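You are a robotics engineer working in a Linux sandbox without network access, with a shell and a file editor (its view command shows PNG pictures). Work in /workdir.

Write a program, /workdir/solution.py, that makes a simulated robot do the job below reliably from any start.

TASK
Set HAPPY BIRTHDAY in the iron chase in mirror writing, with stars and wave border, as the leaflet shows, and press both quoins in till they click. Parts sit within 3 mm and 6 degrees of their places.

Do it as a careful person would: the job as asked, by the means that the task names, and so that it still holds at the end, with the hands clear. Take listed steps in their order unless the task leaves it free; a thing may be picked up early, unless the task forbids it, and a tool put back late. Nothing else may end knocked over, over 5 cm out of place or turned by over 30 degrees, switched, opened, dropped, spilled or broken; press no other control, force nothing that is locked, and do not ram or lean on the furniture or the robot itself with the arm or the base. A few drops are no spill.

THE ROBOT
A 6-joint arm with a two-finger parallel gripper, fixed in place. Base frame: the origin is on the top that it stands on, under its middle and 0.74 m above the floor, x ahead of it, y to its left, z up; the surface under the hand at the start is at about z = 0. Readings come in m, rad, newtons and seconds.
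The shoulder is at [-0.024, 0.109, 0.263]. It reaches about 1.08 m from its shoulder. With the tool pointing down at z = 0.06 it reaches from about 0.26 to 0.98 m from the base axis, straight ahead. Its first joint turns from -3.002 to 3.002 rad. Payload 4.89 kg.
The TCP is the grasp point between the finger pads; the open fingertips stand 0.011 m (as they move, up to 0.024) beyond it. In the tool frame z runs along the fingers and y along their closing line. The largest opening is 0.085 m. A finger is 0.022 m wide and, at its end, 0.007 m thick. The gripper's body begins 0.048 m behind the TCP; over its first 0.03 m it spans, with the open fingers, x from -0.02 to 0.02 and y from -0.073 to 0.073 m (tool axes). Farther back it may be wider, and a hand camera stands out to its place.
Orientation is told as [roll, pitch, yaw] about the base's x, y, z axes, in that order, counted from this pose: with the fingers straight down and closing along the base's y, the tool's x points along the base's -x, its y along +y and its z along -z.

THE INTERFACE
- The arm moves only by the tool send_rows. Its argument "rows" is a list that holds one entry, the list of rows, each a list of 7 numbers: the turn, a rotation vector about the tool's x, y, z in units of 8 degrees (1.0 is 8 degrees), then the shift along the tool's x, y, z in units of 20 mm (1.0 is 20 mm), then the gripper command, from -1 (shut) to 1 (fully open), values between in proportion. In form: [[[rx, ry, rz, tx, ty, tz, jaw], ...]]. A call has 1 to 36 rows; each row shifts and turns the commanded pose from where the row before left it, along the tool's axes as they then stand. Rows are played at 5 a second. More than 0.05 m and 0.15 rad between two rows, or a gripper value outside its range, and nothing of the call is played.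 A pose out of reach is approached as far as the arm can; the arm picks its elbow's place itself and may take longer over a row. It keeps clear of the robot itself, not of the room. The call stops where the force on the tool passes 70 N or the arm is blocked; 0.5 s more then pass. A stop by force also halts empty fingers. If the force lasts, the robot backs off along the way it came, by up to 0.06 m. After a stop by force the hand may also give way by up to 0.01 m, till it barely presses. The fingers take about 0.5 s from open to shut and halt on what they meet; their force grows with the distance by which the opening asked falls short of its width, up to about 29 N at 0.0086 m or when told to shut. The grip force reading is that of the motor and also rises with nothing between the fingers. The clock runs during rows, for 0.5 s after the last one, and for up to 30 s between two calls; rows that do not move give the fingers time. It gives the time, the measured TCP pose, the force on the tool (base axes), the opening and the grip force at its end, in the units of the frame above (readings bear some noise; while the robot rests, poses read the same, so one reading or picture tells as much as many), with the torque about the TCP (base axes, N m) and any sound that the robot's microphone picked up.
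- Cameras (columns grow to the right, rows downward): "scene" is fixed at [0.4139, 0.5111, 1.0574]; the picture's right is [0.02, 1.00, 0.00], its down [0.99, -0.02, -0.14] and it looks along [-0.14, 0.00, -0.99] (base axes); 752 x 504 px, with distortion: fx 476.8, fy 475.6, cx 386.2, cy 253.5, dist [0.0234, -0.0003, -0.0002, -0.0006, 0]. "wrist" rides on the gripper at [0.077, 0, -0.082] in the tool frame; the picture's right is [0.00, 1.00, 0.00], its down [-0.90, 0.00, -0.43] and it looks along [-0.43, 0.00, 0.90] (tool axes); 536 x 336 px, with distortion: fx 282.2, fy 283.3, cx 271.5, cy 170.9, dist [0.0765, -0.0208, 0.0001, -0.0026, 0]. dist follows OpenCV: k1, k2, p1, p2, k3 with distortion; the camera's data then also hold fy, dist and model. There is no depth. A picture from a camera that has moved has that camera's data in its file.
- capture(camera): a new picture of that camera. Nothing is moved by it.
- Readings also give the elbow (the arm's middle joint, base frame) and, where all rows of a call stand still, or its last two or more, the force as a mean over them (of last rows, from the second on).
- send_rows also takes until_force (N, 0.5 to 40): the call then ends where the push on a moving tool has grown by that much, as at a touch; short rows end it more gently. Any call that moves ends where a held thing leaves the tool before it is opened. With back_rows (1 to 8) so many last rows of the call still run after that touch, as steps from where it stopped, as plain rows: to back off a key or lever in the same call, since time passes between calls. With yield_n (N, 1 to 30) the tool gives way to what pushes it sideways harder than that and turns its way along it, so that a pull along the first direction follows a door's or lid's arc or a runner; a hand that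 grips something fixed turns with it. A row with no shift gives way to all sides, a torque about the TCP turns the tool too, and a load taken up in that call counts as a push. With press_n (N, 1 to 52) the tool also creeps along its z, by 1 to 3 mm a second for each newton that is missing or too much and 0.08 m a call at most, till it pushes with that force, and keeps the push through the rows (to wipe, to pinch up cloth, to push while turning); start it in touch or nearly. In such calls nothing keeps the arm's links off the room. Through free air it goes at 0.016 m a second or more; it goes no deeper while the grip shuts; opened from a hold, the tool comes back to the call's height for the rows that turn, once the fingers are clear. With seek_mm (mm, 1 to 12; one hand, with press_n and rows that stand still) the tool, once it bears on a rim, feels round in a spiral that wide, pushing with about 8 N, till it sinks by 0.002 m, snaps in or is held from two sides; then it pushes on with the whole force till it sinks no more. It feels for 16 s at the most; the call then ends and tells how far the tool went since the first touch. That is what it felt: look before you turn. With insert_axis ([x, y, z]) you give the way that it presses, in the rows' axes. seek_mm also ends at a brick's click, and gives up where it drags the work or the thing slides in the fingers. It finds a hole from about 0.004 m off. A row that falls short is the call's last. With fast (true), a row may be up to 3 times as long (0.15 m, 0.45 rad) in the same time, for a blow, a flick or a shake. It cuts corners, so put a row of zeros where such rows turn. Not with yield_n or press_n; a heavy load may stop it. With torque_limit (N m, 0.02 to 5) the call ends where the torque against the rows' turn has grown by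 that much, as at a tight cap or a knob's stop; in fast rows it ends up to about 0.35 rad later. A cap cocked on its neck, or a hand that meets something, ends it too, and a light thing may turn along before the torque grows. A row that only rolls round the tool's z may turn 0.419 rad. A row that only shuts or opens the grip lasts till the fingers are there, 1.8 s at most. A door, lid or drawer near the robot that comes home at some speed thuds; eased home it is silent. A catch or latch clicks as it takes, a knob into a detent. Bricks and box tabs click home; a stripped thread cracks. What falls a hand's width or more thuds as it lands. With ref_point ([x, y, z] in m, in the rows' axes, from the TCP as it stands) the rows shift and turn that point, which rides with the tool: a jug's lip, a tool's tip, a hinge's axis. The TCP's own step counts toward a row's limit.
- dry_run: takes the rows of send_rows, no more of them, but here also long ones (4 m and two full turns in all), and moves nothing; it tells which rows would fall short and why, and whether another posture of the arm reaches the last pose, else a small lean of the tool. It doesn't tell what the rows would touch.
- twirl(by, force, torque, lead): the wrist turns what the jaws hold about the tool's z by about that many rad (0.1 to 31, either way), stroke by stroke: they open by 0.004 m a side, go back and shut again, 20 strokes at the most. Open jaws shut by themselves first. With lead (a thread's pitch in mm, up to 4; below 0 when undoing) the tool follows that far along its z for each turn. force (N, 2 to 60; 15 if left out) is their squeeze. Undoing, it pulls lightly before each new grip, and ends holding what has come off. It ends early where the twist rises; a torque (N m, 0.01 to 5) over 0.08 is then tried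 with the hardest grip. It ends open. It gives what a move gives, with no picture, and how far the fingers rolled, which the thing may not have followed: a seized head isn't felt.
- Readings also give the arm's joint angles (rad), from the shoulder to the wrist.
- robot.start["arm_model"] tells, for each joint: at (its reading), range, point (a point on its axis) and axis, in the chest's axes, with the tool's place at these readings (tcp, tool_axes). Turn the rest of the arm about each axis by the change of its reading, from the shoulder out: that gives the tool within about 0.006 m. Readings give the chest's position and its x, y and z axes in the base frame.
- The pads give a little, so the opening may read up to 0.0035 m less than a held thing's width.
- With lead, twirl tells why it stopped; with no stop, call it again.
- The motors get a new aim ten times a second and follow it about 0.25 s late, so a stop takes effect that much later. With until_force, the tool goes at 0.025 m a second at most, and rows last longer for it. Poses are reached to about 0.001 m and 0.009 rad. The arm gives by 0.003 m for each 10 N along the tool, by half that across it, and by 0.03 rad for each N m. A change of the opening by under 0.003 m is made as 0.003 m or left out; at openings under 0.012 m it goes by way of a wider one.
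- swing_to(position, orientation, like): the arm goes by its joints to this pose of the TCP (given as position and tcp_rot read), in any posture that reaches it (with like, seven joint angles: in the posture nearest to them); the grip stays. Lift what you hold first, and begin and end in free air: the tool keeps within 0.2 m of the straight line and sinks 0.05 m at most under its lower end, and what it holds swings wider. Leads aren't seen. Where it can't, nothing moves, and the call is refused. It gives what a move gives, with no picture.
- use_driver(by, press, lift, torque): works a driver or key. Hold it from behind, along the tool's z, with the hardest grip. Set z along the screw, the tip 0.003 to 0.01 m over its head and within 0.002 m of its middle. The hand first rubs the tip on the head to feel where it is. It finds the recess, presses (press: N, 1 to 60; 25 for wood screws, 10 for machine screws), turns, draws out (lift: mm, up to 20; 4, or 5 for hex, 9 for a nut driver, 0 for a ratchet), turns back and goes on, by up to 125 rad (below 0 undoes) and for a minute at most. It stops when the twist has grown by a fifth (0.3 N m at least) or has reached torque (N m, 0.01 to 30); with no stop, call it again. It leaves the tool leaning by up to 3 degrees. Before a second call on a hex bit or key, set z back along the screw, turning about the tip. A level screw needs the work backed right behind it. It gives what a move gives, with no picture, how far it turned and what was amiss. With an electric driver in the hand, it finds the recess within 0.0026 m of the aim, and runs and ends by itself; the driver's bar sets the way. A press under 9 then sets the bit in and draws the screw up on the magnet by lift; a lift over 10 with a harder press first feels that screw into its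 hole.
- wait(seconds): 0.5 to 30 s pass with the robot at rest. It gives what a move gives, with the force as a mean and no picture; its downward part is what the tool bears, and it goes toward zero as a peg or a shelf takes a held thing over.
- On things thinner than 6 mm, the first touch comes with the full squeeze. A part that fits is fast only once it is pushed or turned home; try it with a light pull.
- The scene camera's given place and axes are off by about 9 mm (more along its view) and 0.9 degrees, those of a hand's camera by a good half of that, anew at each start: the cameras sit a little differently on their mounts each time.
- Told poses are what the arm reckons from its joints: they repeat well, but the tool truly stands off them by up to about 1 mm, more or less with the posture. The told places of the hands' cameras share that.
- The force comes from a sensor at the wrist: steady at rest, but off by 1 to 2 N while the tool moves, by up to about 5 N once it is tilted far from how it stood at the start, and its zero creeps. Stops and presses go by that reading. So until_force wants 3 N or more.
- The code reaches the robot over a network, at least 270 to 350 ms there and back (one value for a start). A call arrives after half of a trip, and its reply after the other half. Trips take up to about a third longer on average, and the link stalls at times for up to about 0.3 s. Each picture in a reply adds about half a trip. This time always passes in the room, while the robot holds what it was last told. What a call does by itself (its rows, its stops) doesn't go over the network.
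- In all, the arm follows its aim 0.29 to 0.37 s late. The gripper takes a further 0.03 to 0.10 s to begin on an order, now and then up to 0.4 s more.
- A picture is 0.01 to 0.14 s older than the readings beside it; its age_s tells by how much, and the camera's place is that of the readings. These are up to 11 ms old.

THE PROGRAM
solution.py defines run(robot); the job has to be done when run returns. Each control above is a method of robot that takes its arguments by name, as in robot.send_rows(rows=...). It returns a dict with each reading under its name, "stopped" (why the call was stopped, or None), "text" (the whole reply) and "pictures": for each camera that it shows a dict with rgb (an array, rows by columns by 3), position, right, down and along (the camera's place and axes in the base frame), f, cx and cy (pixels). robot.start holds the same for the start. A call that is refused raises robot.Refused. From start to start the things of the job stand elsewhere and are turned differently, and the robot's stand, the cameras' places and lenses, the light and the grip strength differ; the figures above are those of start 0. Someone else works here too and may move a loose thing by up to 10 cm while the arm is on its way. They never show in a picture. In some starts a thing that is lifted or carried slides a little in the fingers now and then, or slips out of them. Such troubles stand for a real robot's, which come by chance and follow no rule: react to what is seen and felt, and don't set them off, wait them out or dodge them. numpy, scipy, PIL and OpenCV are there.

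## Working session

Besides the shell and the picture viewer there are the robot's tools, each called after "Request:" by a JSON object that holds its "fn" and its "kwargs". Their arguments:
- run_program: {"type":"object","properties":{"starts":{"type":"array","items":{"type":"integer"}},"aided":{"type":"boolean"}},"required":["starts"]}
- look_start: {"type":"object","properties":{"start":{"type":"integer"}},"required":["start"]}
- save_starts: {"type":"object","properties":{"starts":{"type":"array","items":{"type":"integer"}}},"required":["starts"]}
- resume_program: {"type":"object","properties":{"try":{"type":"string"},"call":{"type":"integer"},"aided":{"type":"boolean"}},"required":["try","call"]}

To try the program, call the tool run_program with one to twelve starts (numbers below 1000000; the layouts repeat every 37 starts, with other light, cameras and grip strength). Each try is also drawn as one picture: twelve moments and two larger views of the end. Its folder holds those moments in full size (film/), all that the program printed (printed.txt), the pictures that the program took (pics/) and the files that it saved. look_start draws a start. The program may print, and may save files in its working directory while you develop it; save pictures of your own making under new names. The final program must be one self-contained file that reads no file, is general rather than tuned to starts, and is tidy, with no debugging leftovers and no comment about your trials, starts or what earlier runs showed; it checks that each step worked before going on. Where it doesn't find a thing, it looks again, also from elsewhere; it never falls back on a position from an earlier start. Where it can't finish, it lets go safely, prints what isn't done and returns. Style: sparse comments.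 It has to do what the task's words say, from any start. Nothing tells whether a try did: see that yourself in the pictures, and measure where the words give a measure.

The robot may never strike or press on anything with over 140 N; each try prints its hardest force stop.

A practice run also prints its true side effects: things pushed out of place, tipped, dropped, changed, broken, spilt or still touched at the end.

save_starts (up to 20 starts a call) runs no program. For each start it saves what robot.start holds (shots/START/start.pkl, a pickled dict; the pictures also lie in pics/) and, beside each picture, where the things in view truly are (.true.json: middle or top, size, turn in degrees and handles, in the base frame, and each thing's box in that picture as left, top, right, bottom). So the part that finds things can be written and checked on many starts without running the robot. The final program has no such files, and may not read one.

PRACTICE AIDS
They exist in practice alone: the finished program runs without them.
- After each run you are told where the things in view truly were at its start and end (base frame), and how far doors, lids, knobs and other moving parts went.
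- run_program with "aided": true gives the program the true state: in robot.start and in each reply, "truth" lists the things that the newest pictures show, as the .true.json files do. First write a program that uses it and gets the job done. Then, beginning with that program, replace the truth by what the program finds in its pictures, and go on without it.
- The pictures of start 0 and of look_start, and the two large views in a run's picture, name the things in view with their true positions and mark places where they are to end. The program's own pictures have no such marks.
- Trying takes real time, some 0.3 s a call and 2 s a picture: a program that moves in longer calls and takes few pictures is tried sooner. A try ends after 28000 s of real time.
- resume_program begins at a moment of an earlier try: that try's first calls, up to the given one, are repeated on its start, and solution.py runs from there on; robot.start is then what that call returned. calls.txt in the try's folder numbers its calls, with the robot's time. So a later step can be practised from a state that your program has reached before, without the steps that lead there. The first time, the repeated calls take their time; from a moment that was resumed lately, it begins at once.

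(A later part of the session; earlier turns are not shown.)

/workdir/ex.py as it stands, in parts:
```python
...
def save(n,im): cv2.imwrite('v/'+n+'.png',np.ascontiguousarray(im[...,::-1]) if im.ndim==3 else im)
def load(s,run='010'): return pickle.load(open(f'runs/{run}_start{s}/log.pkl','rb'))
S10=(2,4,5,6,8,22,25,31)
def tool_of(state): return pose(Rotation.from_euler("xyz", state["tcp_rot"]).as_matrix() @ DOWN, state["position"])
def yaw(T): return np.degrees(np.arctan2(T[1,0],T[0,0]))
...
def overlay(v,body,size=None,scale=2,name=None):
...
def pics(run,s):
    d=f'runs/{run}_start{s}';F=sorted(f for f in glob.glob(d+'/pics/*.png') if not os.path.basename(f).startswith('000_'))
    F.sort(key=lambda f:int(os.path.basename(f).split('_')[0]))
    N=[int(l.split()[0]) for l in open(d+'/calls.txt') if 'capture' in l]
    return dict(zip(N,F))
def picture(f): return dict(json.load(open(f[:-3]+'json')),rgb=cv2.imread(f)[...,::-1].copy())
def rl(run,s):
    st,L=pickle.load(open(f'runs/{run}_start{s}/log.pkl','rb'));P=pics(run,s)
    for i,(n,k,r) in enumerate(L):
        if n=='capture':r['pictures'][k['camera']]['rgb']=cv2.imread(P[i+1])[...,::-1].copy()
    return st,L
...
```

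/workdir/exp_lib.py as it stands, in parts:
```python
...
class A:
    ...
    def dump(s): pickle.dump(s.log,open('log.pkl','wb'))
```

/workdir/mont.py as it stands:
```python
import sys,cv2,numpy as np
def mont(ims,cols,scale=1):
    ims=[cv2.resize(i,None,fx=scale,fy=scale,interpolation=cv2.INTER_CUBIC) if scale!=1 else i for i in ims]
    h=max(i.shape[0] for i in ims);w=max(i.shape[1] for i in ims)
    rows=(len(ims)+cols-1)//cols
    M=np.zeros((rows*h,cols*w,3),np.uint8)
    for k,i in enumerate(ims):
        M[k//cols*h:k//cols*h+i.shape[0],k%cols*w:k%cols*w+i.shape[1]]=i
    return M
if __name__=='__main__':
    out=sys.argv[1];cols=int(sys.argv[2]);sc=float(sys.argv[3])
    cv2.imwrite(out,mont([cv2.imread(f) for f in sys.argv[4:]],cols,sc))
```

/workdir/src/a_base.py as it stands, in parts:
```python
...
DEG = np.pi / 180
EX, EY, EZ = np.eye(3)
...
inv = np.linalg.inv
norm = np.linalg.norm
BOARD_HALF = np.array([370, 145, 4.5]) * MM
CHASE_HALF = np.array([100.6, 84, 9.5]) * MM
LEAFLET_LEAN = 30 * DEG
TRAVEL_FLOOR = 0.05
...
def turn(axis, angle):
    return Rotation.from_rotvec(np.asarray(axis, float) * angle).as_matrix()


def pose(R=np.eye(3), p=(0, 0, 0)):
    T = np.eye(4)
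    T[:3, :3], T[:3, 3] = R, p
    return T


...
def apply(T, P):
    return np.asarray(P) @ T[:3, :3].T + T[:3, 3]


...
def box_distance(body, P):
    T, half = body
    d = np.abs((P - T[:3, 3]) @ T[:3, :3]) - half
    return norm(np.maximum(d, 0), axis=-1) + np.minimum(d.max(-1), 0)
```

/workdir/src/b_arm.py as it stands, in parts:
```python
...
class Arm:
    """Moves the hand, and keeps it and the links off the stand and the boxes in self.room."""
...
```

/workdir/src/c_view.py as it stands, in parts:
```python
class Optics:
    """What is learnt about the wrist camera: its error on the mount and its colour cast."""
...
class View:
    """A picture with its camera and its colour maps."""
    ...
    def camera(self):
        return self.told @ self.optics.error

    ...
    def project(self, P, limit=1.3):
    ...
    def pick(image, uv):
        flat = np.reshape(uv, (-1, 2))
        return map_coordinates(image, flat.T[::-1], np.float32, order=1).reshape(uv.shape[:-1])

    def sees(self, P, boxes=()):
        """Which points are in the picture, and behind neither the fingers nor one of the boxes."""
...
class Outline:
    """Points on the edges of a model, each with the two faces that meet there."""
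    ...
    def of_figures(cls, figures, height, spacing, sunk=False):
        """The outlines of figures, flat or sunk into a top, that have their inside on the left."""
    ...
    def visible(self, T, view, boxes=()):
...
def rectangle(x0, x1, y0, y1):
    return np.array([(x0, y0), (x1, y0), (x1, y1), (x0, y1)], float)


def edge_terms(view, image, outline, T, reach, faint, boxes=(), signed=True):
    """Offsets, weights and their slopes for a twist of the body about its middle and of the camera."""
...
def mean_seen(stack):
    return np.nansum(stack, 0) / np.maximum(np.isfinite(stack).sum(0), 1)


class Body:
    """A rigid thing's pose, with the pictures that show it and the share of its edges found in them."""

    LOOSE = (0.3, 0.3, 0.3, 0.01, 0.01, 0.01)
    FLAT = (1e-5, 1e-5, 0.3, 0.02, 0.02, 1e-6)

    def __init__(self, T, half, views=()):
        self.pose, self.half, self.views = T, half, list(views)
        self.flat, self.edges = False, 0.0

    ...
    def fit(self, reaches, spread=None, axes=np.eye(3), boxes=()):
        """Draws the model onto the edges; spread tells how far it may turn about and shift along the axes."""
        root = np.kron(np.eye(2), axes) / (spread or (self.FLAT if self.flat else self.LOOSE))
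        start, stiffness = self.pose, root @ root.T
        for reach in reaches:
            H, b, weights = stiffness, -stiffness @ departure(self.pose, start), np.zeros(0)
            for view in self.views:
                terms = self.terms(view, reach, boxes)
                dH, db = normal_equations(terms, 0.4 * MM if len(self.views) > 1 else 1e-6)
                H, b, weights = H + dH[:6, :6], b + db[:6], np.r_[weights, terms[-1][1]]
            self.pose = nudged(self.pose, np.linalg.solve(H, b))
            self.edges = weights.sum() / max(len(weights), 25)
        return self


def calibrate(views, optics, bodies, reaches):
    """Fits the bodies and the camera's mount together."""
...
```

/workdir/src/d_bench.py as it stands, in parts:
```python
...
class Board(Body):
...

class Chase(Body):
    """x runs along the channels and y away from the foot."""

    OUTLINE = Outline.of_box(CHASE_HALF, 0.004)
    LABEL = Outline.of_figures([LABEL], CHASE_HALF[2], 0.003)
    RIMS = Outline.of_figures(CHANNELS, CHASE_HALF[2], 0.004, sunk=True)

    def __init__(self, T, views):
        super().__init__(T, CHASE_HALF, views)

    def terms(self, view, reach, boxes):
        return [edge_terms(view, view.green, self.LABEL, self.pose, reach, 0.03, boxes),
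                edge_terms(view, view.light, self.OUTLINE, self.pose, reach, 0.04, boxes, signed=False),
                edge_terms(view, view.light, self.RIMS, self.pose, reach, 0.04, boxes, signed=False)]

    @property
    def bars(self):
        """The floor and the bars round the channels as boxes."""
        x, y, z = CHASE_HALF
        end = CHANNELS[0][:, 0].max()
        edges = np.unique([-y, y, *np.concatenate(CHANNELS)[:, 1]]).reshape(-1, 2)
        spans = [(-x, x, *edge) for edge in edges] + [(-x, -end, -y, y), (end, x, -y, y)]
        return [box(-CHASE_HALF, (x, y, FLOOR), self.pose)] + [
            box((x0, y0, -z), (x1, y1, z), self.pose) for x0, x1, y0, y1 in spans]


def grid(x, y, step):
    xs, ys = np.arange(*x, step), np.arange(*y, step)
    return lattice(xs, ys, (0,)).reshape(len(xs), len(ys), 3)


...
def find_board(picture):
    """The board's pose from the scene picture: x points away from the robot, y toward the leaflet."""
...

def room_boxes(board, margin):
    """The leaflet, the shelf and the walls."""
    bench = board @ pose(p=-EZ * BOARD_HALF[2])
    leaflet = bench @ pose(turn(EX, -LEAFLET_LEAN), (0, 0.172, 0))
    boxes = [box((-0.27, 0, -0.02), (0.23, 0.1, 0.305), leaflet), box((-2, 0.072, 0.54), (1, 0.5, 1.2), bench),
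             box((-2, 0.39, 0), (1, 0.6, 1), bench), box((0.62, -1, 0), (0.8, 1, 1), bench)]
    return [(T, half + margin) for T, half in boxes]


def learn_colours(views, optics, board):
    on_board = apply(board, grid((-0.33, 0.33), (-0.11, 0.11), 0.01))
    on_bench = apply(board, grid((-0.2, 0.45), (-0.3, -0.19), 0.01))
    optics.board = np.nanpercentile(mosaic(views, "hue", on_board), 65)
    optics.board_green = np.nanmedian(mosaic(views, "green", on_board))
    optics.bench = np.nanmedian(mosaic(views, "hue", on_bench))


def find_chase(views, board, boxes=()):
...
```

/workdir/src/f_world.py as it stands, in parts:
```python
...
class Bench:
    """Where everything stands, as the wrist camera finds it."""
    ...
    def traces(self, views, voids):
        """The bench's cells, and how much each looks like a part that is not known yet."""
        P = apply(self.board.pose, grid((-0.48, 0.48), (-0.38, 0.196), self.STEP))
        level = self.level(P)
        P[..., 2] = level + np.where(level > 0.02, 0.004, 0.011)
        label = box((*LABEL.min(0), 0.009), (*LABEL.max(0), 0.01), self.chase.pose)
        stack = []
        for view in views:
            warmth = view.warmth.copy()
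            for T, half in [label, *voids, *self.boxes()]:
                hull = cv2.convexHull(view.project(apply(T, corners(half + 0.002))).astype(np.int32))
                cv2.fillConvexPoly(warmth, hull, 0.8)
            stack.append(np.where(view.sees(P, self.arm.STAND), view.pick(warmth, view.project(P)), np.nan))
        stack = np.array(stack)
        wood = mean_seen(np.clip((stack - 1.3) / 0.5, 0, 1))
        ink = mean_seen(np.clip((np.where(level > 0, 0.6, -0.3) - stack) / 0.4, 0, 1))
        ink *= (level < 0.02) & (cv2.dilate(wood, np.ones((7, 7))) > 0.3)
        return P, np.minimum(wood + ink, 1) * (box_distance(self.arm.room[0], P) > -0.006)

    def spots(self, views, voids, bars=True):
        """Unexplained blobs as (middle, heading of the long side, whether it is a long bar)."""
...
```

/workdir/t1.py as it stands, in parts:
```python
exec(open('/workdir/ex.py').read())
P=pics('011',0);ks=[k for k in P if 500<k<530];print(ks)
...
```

View /workdir/v/a.png

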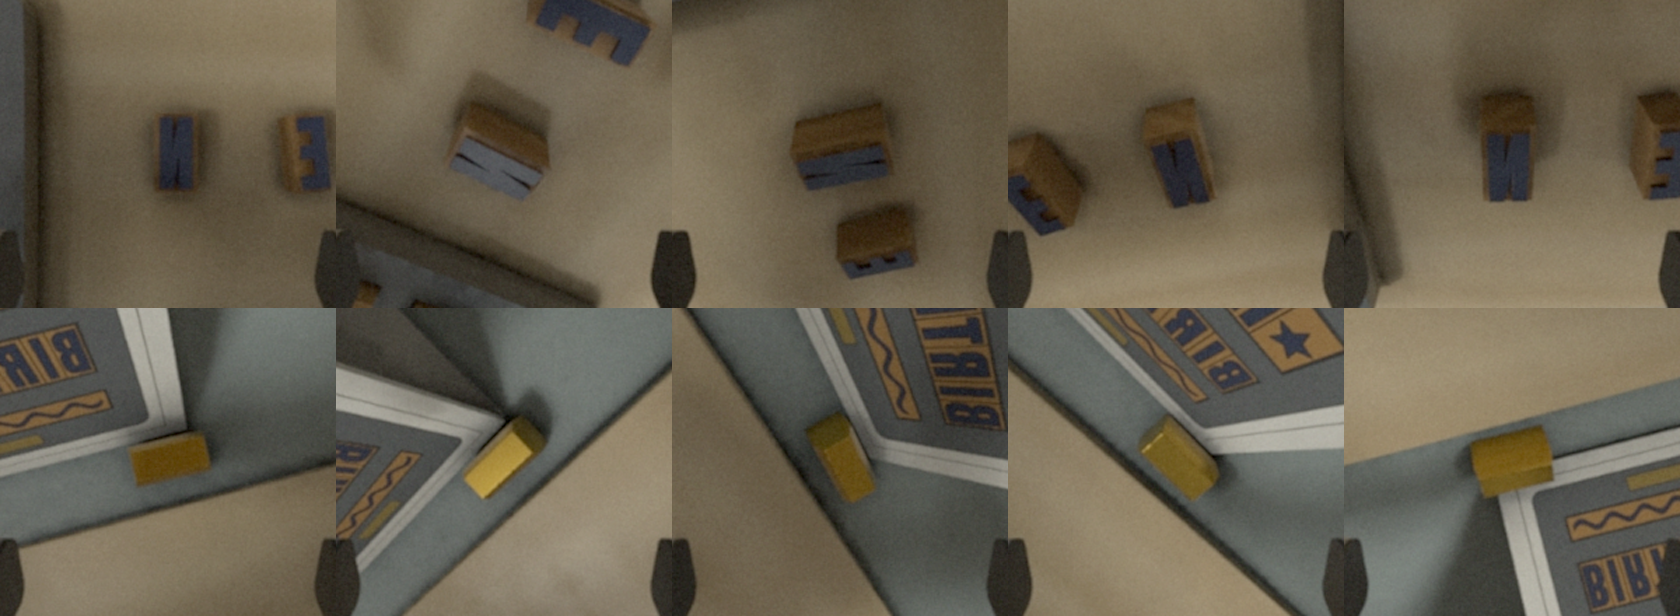

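```bash
cd /workdir; cat > t2.py <<'E'
exec(open('/workdir/ex.py').read())
class R:pass
rows=[];out={}
for s in S10:
    st,B0,log=load(s);r=R();r.start=st;arm=Arm(r);b=Bench(arm);o=b.optics
    b.board=Board(find_board(st['pictures']['scene']))
    V=b.board.views=b.views=[View(p,o,(tool_of(a),a['opening'])) for t,a,p,_ in log if t in('survey','cal')]
    learn_colours(b.views,o,b.board.pose)
    calibrate(V,o,[b.board],(40,40,40,30,30,20,20,12,12,8,8,5,5,4))
    b.chase=find_chase(V,b.board.pose);calibrate(V,o,[b.board,b.chase],(4,4,3,3,2,2))
    out[s]=(b.board.pose,b.chase.pose,o.error,o.bench,o.board,o.board_green)
    P=apply(b.board.pose,grid((-.32,.32),(.13,.2),.0005)-EZ*BOARD_HALF[2])
    best=np.full(P.shape[:2],9.);im=np.zeros(P.shape,np.uint8)
    for v in V:
        d=np.where(v.sees(P),norm(v.camera[:3,3]-P,axis=-1),9);m=d<best;best[m]=d[m]
        im[m]=np.stack([v.pick(v.rgb[...,c].astype(np.float32),v.project(P)) for c in range(3)],-1)[m]
    im=im.transpose(1,0,2)[::-1].copy();im=np.clip(255*(im/255.)**.7,0,255).astype(np.uint8)
    im[int((.2-.172)/.0005),::6]=(255,0,0)
    for x in(-.27,-.2,0,.2,.23):im[::3,int((x+.32)/.0005)]=(255,0,0)
    cv2.putText(im,str(s),(5,20),0,.6,(255,255,0),2);rows.append(im)
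save('a',np.vstack(rows));pickle.dump(out,open('cal_b.pkl','wb'))
E
python3 t2.py
```

```text
(no output)
```

View /workdir/v/a.png

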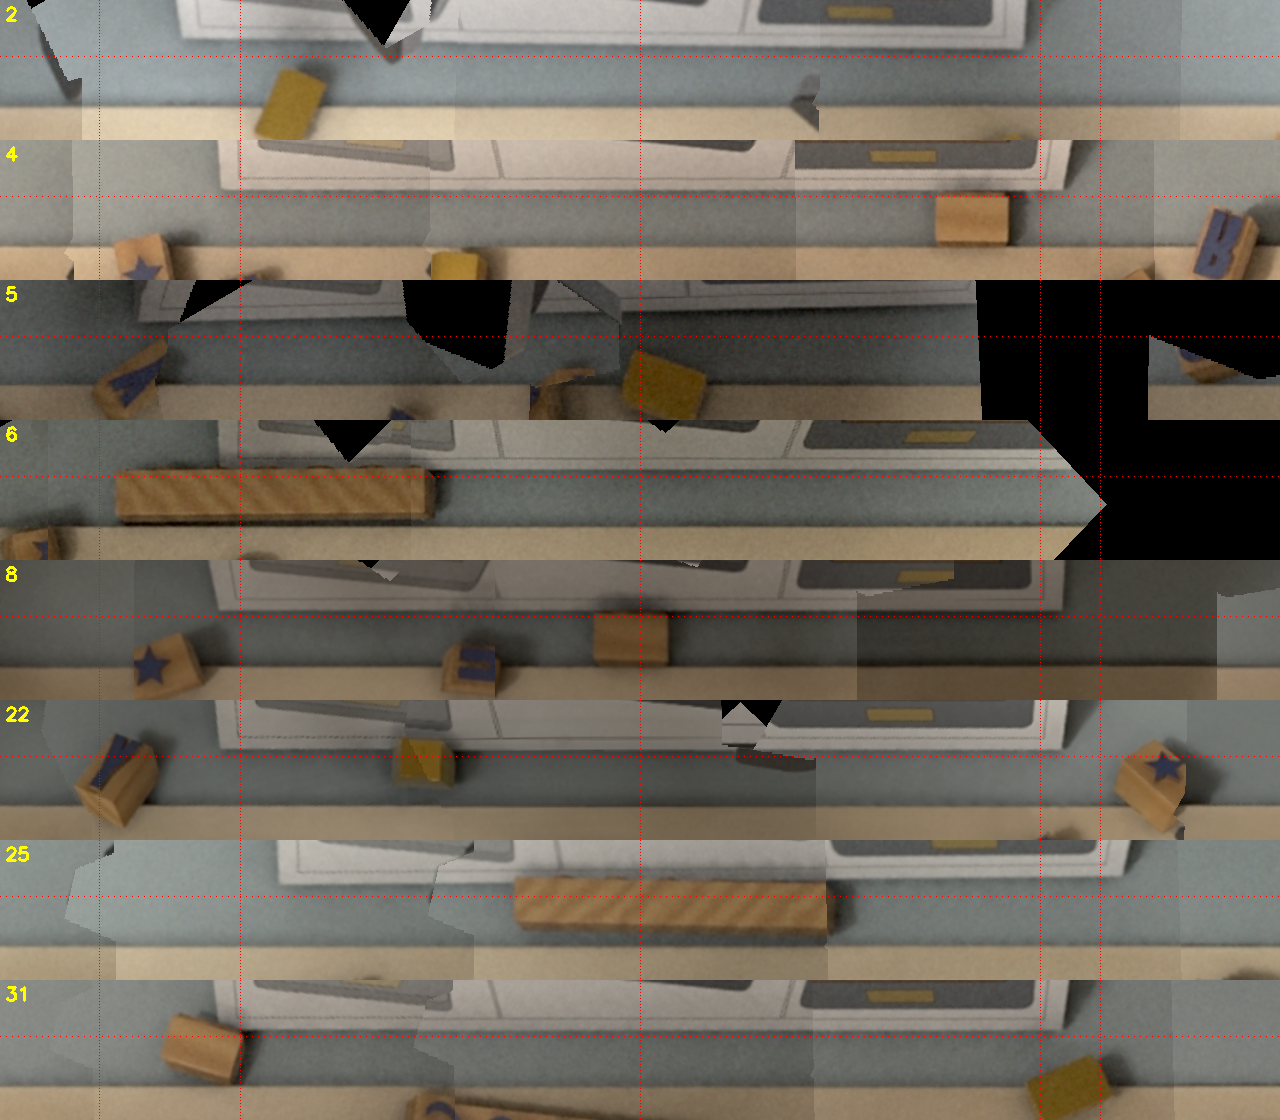

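```bash
cd /workdir
python3 - <<'E'
import re
p='/workdir/src/d_bench.py';s=open(p).read()
s=s.replace('''class Chase(Body):''','''class Leaflet(Body):
    """y runs up the sheet, which leans back beside the board."""

    OUTLINE = Outline.of_figures([rectangle(-0.21, 0.21, -0.15, 0.15)], 0, 0.008)

    def __init__(self, board, x=0.0, views=()):
        foot = board @ pose(turn(EX, LEAFLET_SLOPE), (x, 0.176, -BOARD_HALF[2]))
        super().__init__(foot @ pose(p=(0, 0.15, 0)), np.array([0.21, 0.15, 0]), views)
        self.flat = True

    def terms(self, view, reach, boxes):
        return [edge_terms(view, view.light, self.OUTLINE, self.pose, reach, 0.08, boxes)]

    @property
    def box(self):
        side, front = (0.003, 0.001) if self.edges > 0.3 else (0.05, 0.003)
        return box(-self.half - (side, 0.02, 0.1), self.half + (side, 0.005, front), self.pose)


class Chase(Body):''')
s=s.replace('''def room_boxes(board, margin):
    """The leaflet, the shelf and the walls."""
    bench = board @ pose(p=-EZ * BOARD_HALF[2])
    leaflet = bench @ pose(turn(EX, -LEAFLET_LEAN), (0, 0.172, 0))
    boxes = [box((-0.27, 0, -0.02), (0.23, 0.1, 0.305), leaflet), box((-2, 0.072, 0.54), (1, 0.5, 1.2), bench),
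''','''def find_leaflet(views, board):
    fits = [Leaflet(board, x, views).fit((10, 8, 5, 3, 2)) for x in np.arange(-0.06, 0.07, 0.012)]
    best = max(fits, key=lambda fit: fit.edges)
    return best if best.edges > 0.3 else Leaflet(board)


def room_boxes(board, leaflet, margin=0.0):
    """The leaflet, the shelf and the walls."""
    bench = board @ pose(p=-EZ * BOARD_HALF[2])
    boxes = [leaflet.box, box((-2, 0.072, 0.54), (1, 0.5, 1.2), bench),
''')
open(p,'w').write(s)
p='/workdir/src/a_base.py';s=open(p).read()
s=s.replace("LEAFLET_LEAN = 30 * DEG","LEAFLET_SLOPE = 60 * DEG");open(p,'w').write(s)
E
cat > t3.py <<'E'
exec(open('/workdir/ex.py').read())
C=pickle.load(open('cal_b.pkl','rb'));ims=[]
for s in S10:
    st,B0,log=load(s);o=Optics();B,ch,o.error,o.bench,o.board,o.board_green=C[s]
    V=[View(p,o,(tool_of(a),a['opening'])) for t,a,p,_ in log if t in('survey','cal')];t0=time.time()
    fits=[Leaflet(B,x,V).fit((10,8,5,3,2)) for x in np.arange(-0.06,0.07,0.012)]
    L=max(fits,key=lambda f:f.edges);t=time.time()-t0
    F=inv(B)@L.pose@pose(p=(0,-.15,0))
    L2=Leaflet(B,0,V);L2.pose=L.pose;L2.fit((5,3,2,2),(.05,.05,.05,.01,.01,.01));F2=inv(B)@L2.pose@pose(p=(0,-.15,0))
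    print(s,round(t,1),np.array([f.edges for f in fits]).round(2),F[:3,3]*1e3,round(yaw(F),2),'|',round(L2.edges,2),F2[:3,3]*1e3,np.degrees(np.arcsin(F2[2,1])).round(1))
    v=max(V,key=lambda v:len(L.OUTLINE.visible(L.pose,v)[0]));ims.append(overlay(v,L,scale=1)[:,:])
save('a',np.vstack([np.hstack(ims[:3]),np.hstack(ims[3:6])]))
E
python3 t3.py
```

```text
2 0.4 [0.73 0.7  0.73 0.86 0.86 0.63 0.61 0.6  0.58 0.57 0.57] [-18.649 177.777  -4.5  ] -0.72 | 0.9 [-18.709 176.899  -1.853] 59.1
4 0.4 [0.53 0.54 0.54 0.56 0.67 0.74 0.66 0.56 0.56 0.56 0.54] [  0.606 174.711  -4.5  ] -0.03 | 0.94 [  0.673 172.89    1.011] 59.1
5 0.3 [0.71 0.84 0.84 0.79 0.8  0.8  0.79 0.77 0.75 0.74 0.7 ] [-42.173 183.26   -4.5  ] 1.33 | 0.86 [-41.297 184.879  -7.927] 60.4
6 0.7 [0.39 0.35 0.38 0.38 0.41 0.56 0.55 0.52 0.64 0.71 0.76] [ 64.035 174.999  -4.5  ] 0.0 | 0.77 [ 63.738 173.834  -0.625] 59.6
8 0.9 [0.5  0.48 0.51 0.53 0.59 0.68 0.56 0.53 0.53 0.5  0.49] [  0.709 174.566  -4.5  ] 0.01 | 0.81 [  0.344 172.965   0.242] 58.7
22 0.9 [0.44 0.46 0.44 0.46 0.54 0.55 0.47 0.44 0.41 0.4  0.4 ] [  0.276 175.1    -4.5  ] -0.04 | 0.82 [  0.25  173.312   0.158] 59.2
25 1.0 [0.26 0.27 0.32 0.3  0.33 0.34 0.37 0.49 0.48 0.35 0.34] [ 29.29  179.681  -4.5  ] 0.47 | 0.73 [ 29.876 177.375   1.333] 59.9
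31 0.9 [0.51 0.57 0.56 0.57 0.63 0.73 0.65 0.52 0.51 0.51 0.48] [ -0.117 174.671  -4.5  ] -0.01 | 0.83 [  0.179 173.442  -0.859] 60.3
```

View /workdir/v/a.png

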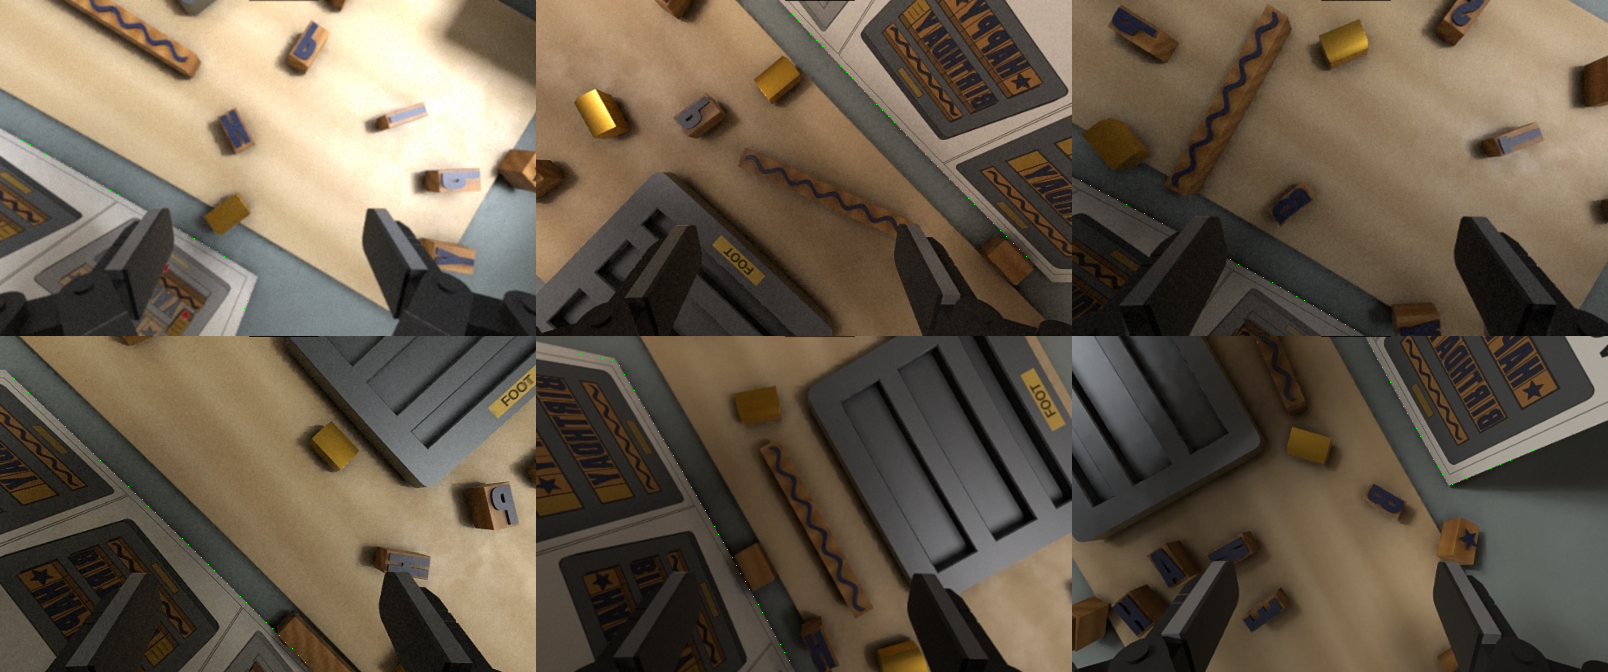

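```bash
cd /workdir; python3 - <<'E'
p='/workdir/src/d_bench.py';s=open(p).read()
s=s.replace("(x, 0.176, -BOARD_HALF[2]))","(x, 0.173, 0.005 - BOARD_HALF[2]))")
s=s.replace("-self.half - (side, 0.02, 0.1)","-self.half - (side, 0, 0.1)")
s=s.replace("best = max(fits, key=lambda fit: fit.edges)\n    return best if best.edges > 0.3 else Leaflet(board)","best = max(fits, key=lambda fit: fit.support)\n    return best if best.edges > 0.3 else Leaflet(board)")
open(p,'w').write(s)
p='/workdir/src/c_view.py';s=open(p).read()
s=s.replace('''"""A rigid thing's pose, with the pictures that show it and the share of its edges found in them."""''','''"""A rigid thing's pose, with the pictures that show it and the number and share of edge points found in them."""''')
s=s.replace("self.flat, self.edges = False, 0.0","self.flat, self.support, self.edges = False, 0.0, 0.0")
s=s.replace("            self.edges = weights.sum() / max(len(weights), 25)\n","            self.support, self.edges = weights.sum(), weights.sum() / max(len(weights), 25)\n")
open(p,'w').write(s)
E
cat > t3.py <<'E'
exec(open('/workdir/ex.py').read())
C=pickle.load(open('cal_b.pkl','rb'));out={}
for s in S10:
    st,B0,log=load(s);o=Optics();B,ch,o.error,o.bench,o.board,o.board_green=C[s]
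    V=[View(p,o,(tool_of(a),a['opening'])) for t,a,p,_ in log if t in('survey','cal')];t0=time.time()
    L=find_leaflet(V,B);F=inv(B)@L.pose@pose(p=(0,-.15,0));out[s]=L.pose
    print(s,round(L.edges,2),F[:3,3]*1e3,round(yaw(F),2))
pickle.dump(out,open('cal_l.pkl','wb'))
E
python3 t3.py
cat > t4.py <<'E'
exec(open('/workdir/ex.py').read())
# D missed in run 011 start 3
P=pics('011',3);st=pickle.load(open('shots/3/start.pkl','rb'))
class R:pass
r=R();r.start=st;arm=Arm(r);b=Bench(arm);o=b.optics
def V(k):
    p=picture(P[k]);v=View(p,o);return View(p,o,(v.told@inv(b.mount),.085))
ks=[k for k in P if 'wrist' in P[k]];b.board=Board(find_board(st['pictures']['scene']))
print([k for k in ks if k<70])
b.views=b.board.views=[V(k) for k in ks if k<46]
learn_colours(b.views,o,b.board.pose);calibrate(b.views,o,[b.board],(40,40,40,30,30,20,20,12,12,8,8,5));arm.room=room_boxes(b.board.pose,find_leaflet(b.views,b.board.pose))
b.chase=find_chase(b.views,b.board.pose);calibrate(b.views,o,[b.board,b.chase],(6,5,4,3,3,2,2))
print(apply(inv(b.board.pose),b.chase.place),[ (t['name'],apply(inv(b.board.pose),np.array(t['centre']))) for t in json.load(open('shots/3/pics/000_scene.true.json'))['things'] if 'letter d' in t['name']])
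G,tr=b.traces(b.views,[])
save('a',cv2.resize((tr.T[::-1]*255).astype(np.uint8),None,fx=2,fy=2))
for sp in b.spots(b.views,[],False):print(apply(inv(b.board.pose),sp[0]),end=' ')
pickle.dump((b.board.pose,b.chase.pose,o.error,o.bench,o.board,o.board_green),open('cal_3.pkl','wb'))
E
python3 t4.py
```

```text
2 0.86 [-18.394 176.101   0.5  ] -0.71
4 0.9 [  0.754 173.158   0.5  ] 0.0
5 0.8 [-43.602 180.89    0.5  ] 1.32
6 0.63 [  9.45  173.642   0.5  ] -0.04
8 0.83 [  0.175 172.867   0.5  ] 0.01
22 0.83 [  0.163 173.174   0.5  ] -0.03
25 0.68 [ 30.019 177.785   0.5  ] 0.55
31 0.85 [  0.379 172.954   0.5  ] 0.05
[3, 5, 7, 9, 11, 13, 15, 17, 19, 21, 23, 25, 27, 29, 31, 33, 35, 37, 39, 41, 43, 45, 47, 49, 51, 53, 55, 57, 59, 61, 63, 65, 67, 69]
[ 0.031 -0.066  0.014] [('letter d block', array([-0.089, -0.179,  0.007]))]
[-0.007  0.135  0.014] [0.156 0.14  0.013] [ 0.316 -0.012  0.016] [0.059 0.094 0.016] [0.164 0.044 0.016] [ 0.347 -0.096  0.016] [-0.129 -0.016  0.015] [0.237 0.052 0.016] [ 0.225 -0.107  0.016] [ 0.164 -0.019  0.016] [-0.375  0.018  0.011] [-0.125  0.105  0.015] [ 0.222 -0.02   0.016] [ 0.155 -0.091  0.016] [0.304 0.096 0.016] [-0.288  0.141  0.012] [-0.062  0.095  0.015] [-0.28  -0.117  0.015] [-0.162 -0.085  0.015] [-0.046  0.096  0.015] [-0.325  0.013  0.015] [-0.363 -0.072  0.015] 
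```

View /workdir/v/a.png

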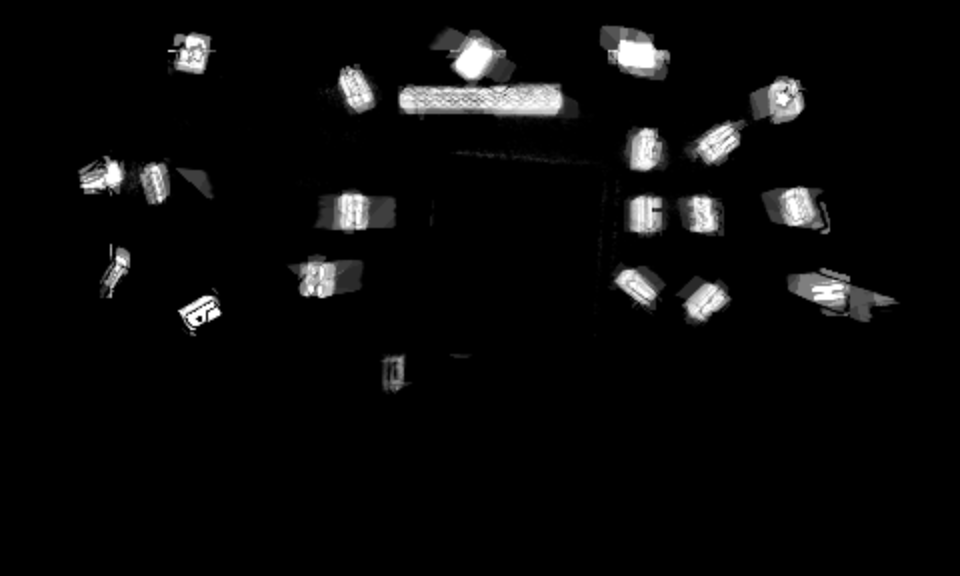

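```bash
cd /workdir; python3 - <<'E'
p='/workdir/src/f_world.py';s=open(p).read()
s=s.replace("""        wood = mean_seen(np.clip((stack - 1.3) / 0.5, 0, 1))
""","""        bare = (box_distance(self.board.box, P) > 0.008) & (level == 0)
        wood = mean_seen(np.clip((stack - np.where(bare, 0.5, 1.3)) / 0.5, 0, 1))
""")
s=s.replace("cv2.fillConvexPoly(warmth, hull, 0.8)","cv2.fillConvexPoly(warmth, hull, 0.55)")
s=s.replace("np.where(level > 0, 0.6, -0.3)","np.where(level > 0, 0.55, -0.2)")
s=s.replace("np.where(bare, 0.5, 1.3)","np.where(bare, 0.55, 1.3)")
open(p,'w').write(s)
E
python3 t4.py >/dev/null; cp v/a.png v/b.png
cat > t5.py <<'E'
exec(open('/workdir/ex.py').read())
C=pickle.load(open('cal_b.pkl','rb'));ims=[]
class R:pass
for s in S10:
    st,B0,log=load(s);r=R();r.start=st;arm=Arm(r);b=Bench(arm);o=b.optics;B,ch,o.error,o.bench,o.board,o.board_green=C[s]
    V=[View(p,o,(tool_of(a),a['opening'])) for t,a,p,_ in log if t in('survey','cal')]
    b.board=Board(B);b.chase=Chase(ch,[]);arm.room=room_boxes(B,find_leaflet(V,B))
    G,tr=b.traces(V,[]);sm=cv2.GaussianBlur(tr,(0,0),3);pk=np.sort(sm[(sm>.12)&(sm==cv2.dilate(sm,np.ones((11,11))))])
    print(s,len(pk),pk[:8].round(2));ims.append((tr.T[::-1]*255).astype(np.uint8))
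ims.append(cv2.resize(cv2.imread('v/b.png',0),ims[0].shape[::-1]))
save('a',np.vstack([np.hstack(ims[i:i+3]) for i in(0,3,6)]))
E
python3 t5.py
```

```text
2 25 [0.6  0.65 0.65 0.66 0.67 0.68 0.68 0.68]
4 26 [0.62 0.64 0.66 0.67 0.68 0.68 0.69 0.69]
5 25 [0.49 0.56 0.62 0.63 0.65 0.68 0.7  0.71]
6 25 [0.54 0.54 0.67 0.68 0.7  0.74 0.76 0.76]
8 26 [0.66 0.7  0.72 0.73 0.73 0.76 0.76 0.76]
22 26 [0.13 0.6  0.63 0.68 0.68 0.7  0.71 0.72]
25 25 [0.56 0.62 0.62 0.7  0.7  0.71 0.74 0.75]
31 24 [0.65 0.65 0.67 0.68 0.68 0.69 0.69 0.7 ]
```

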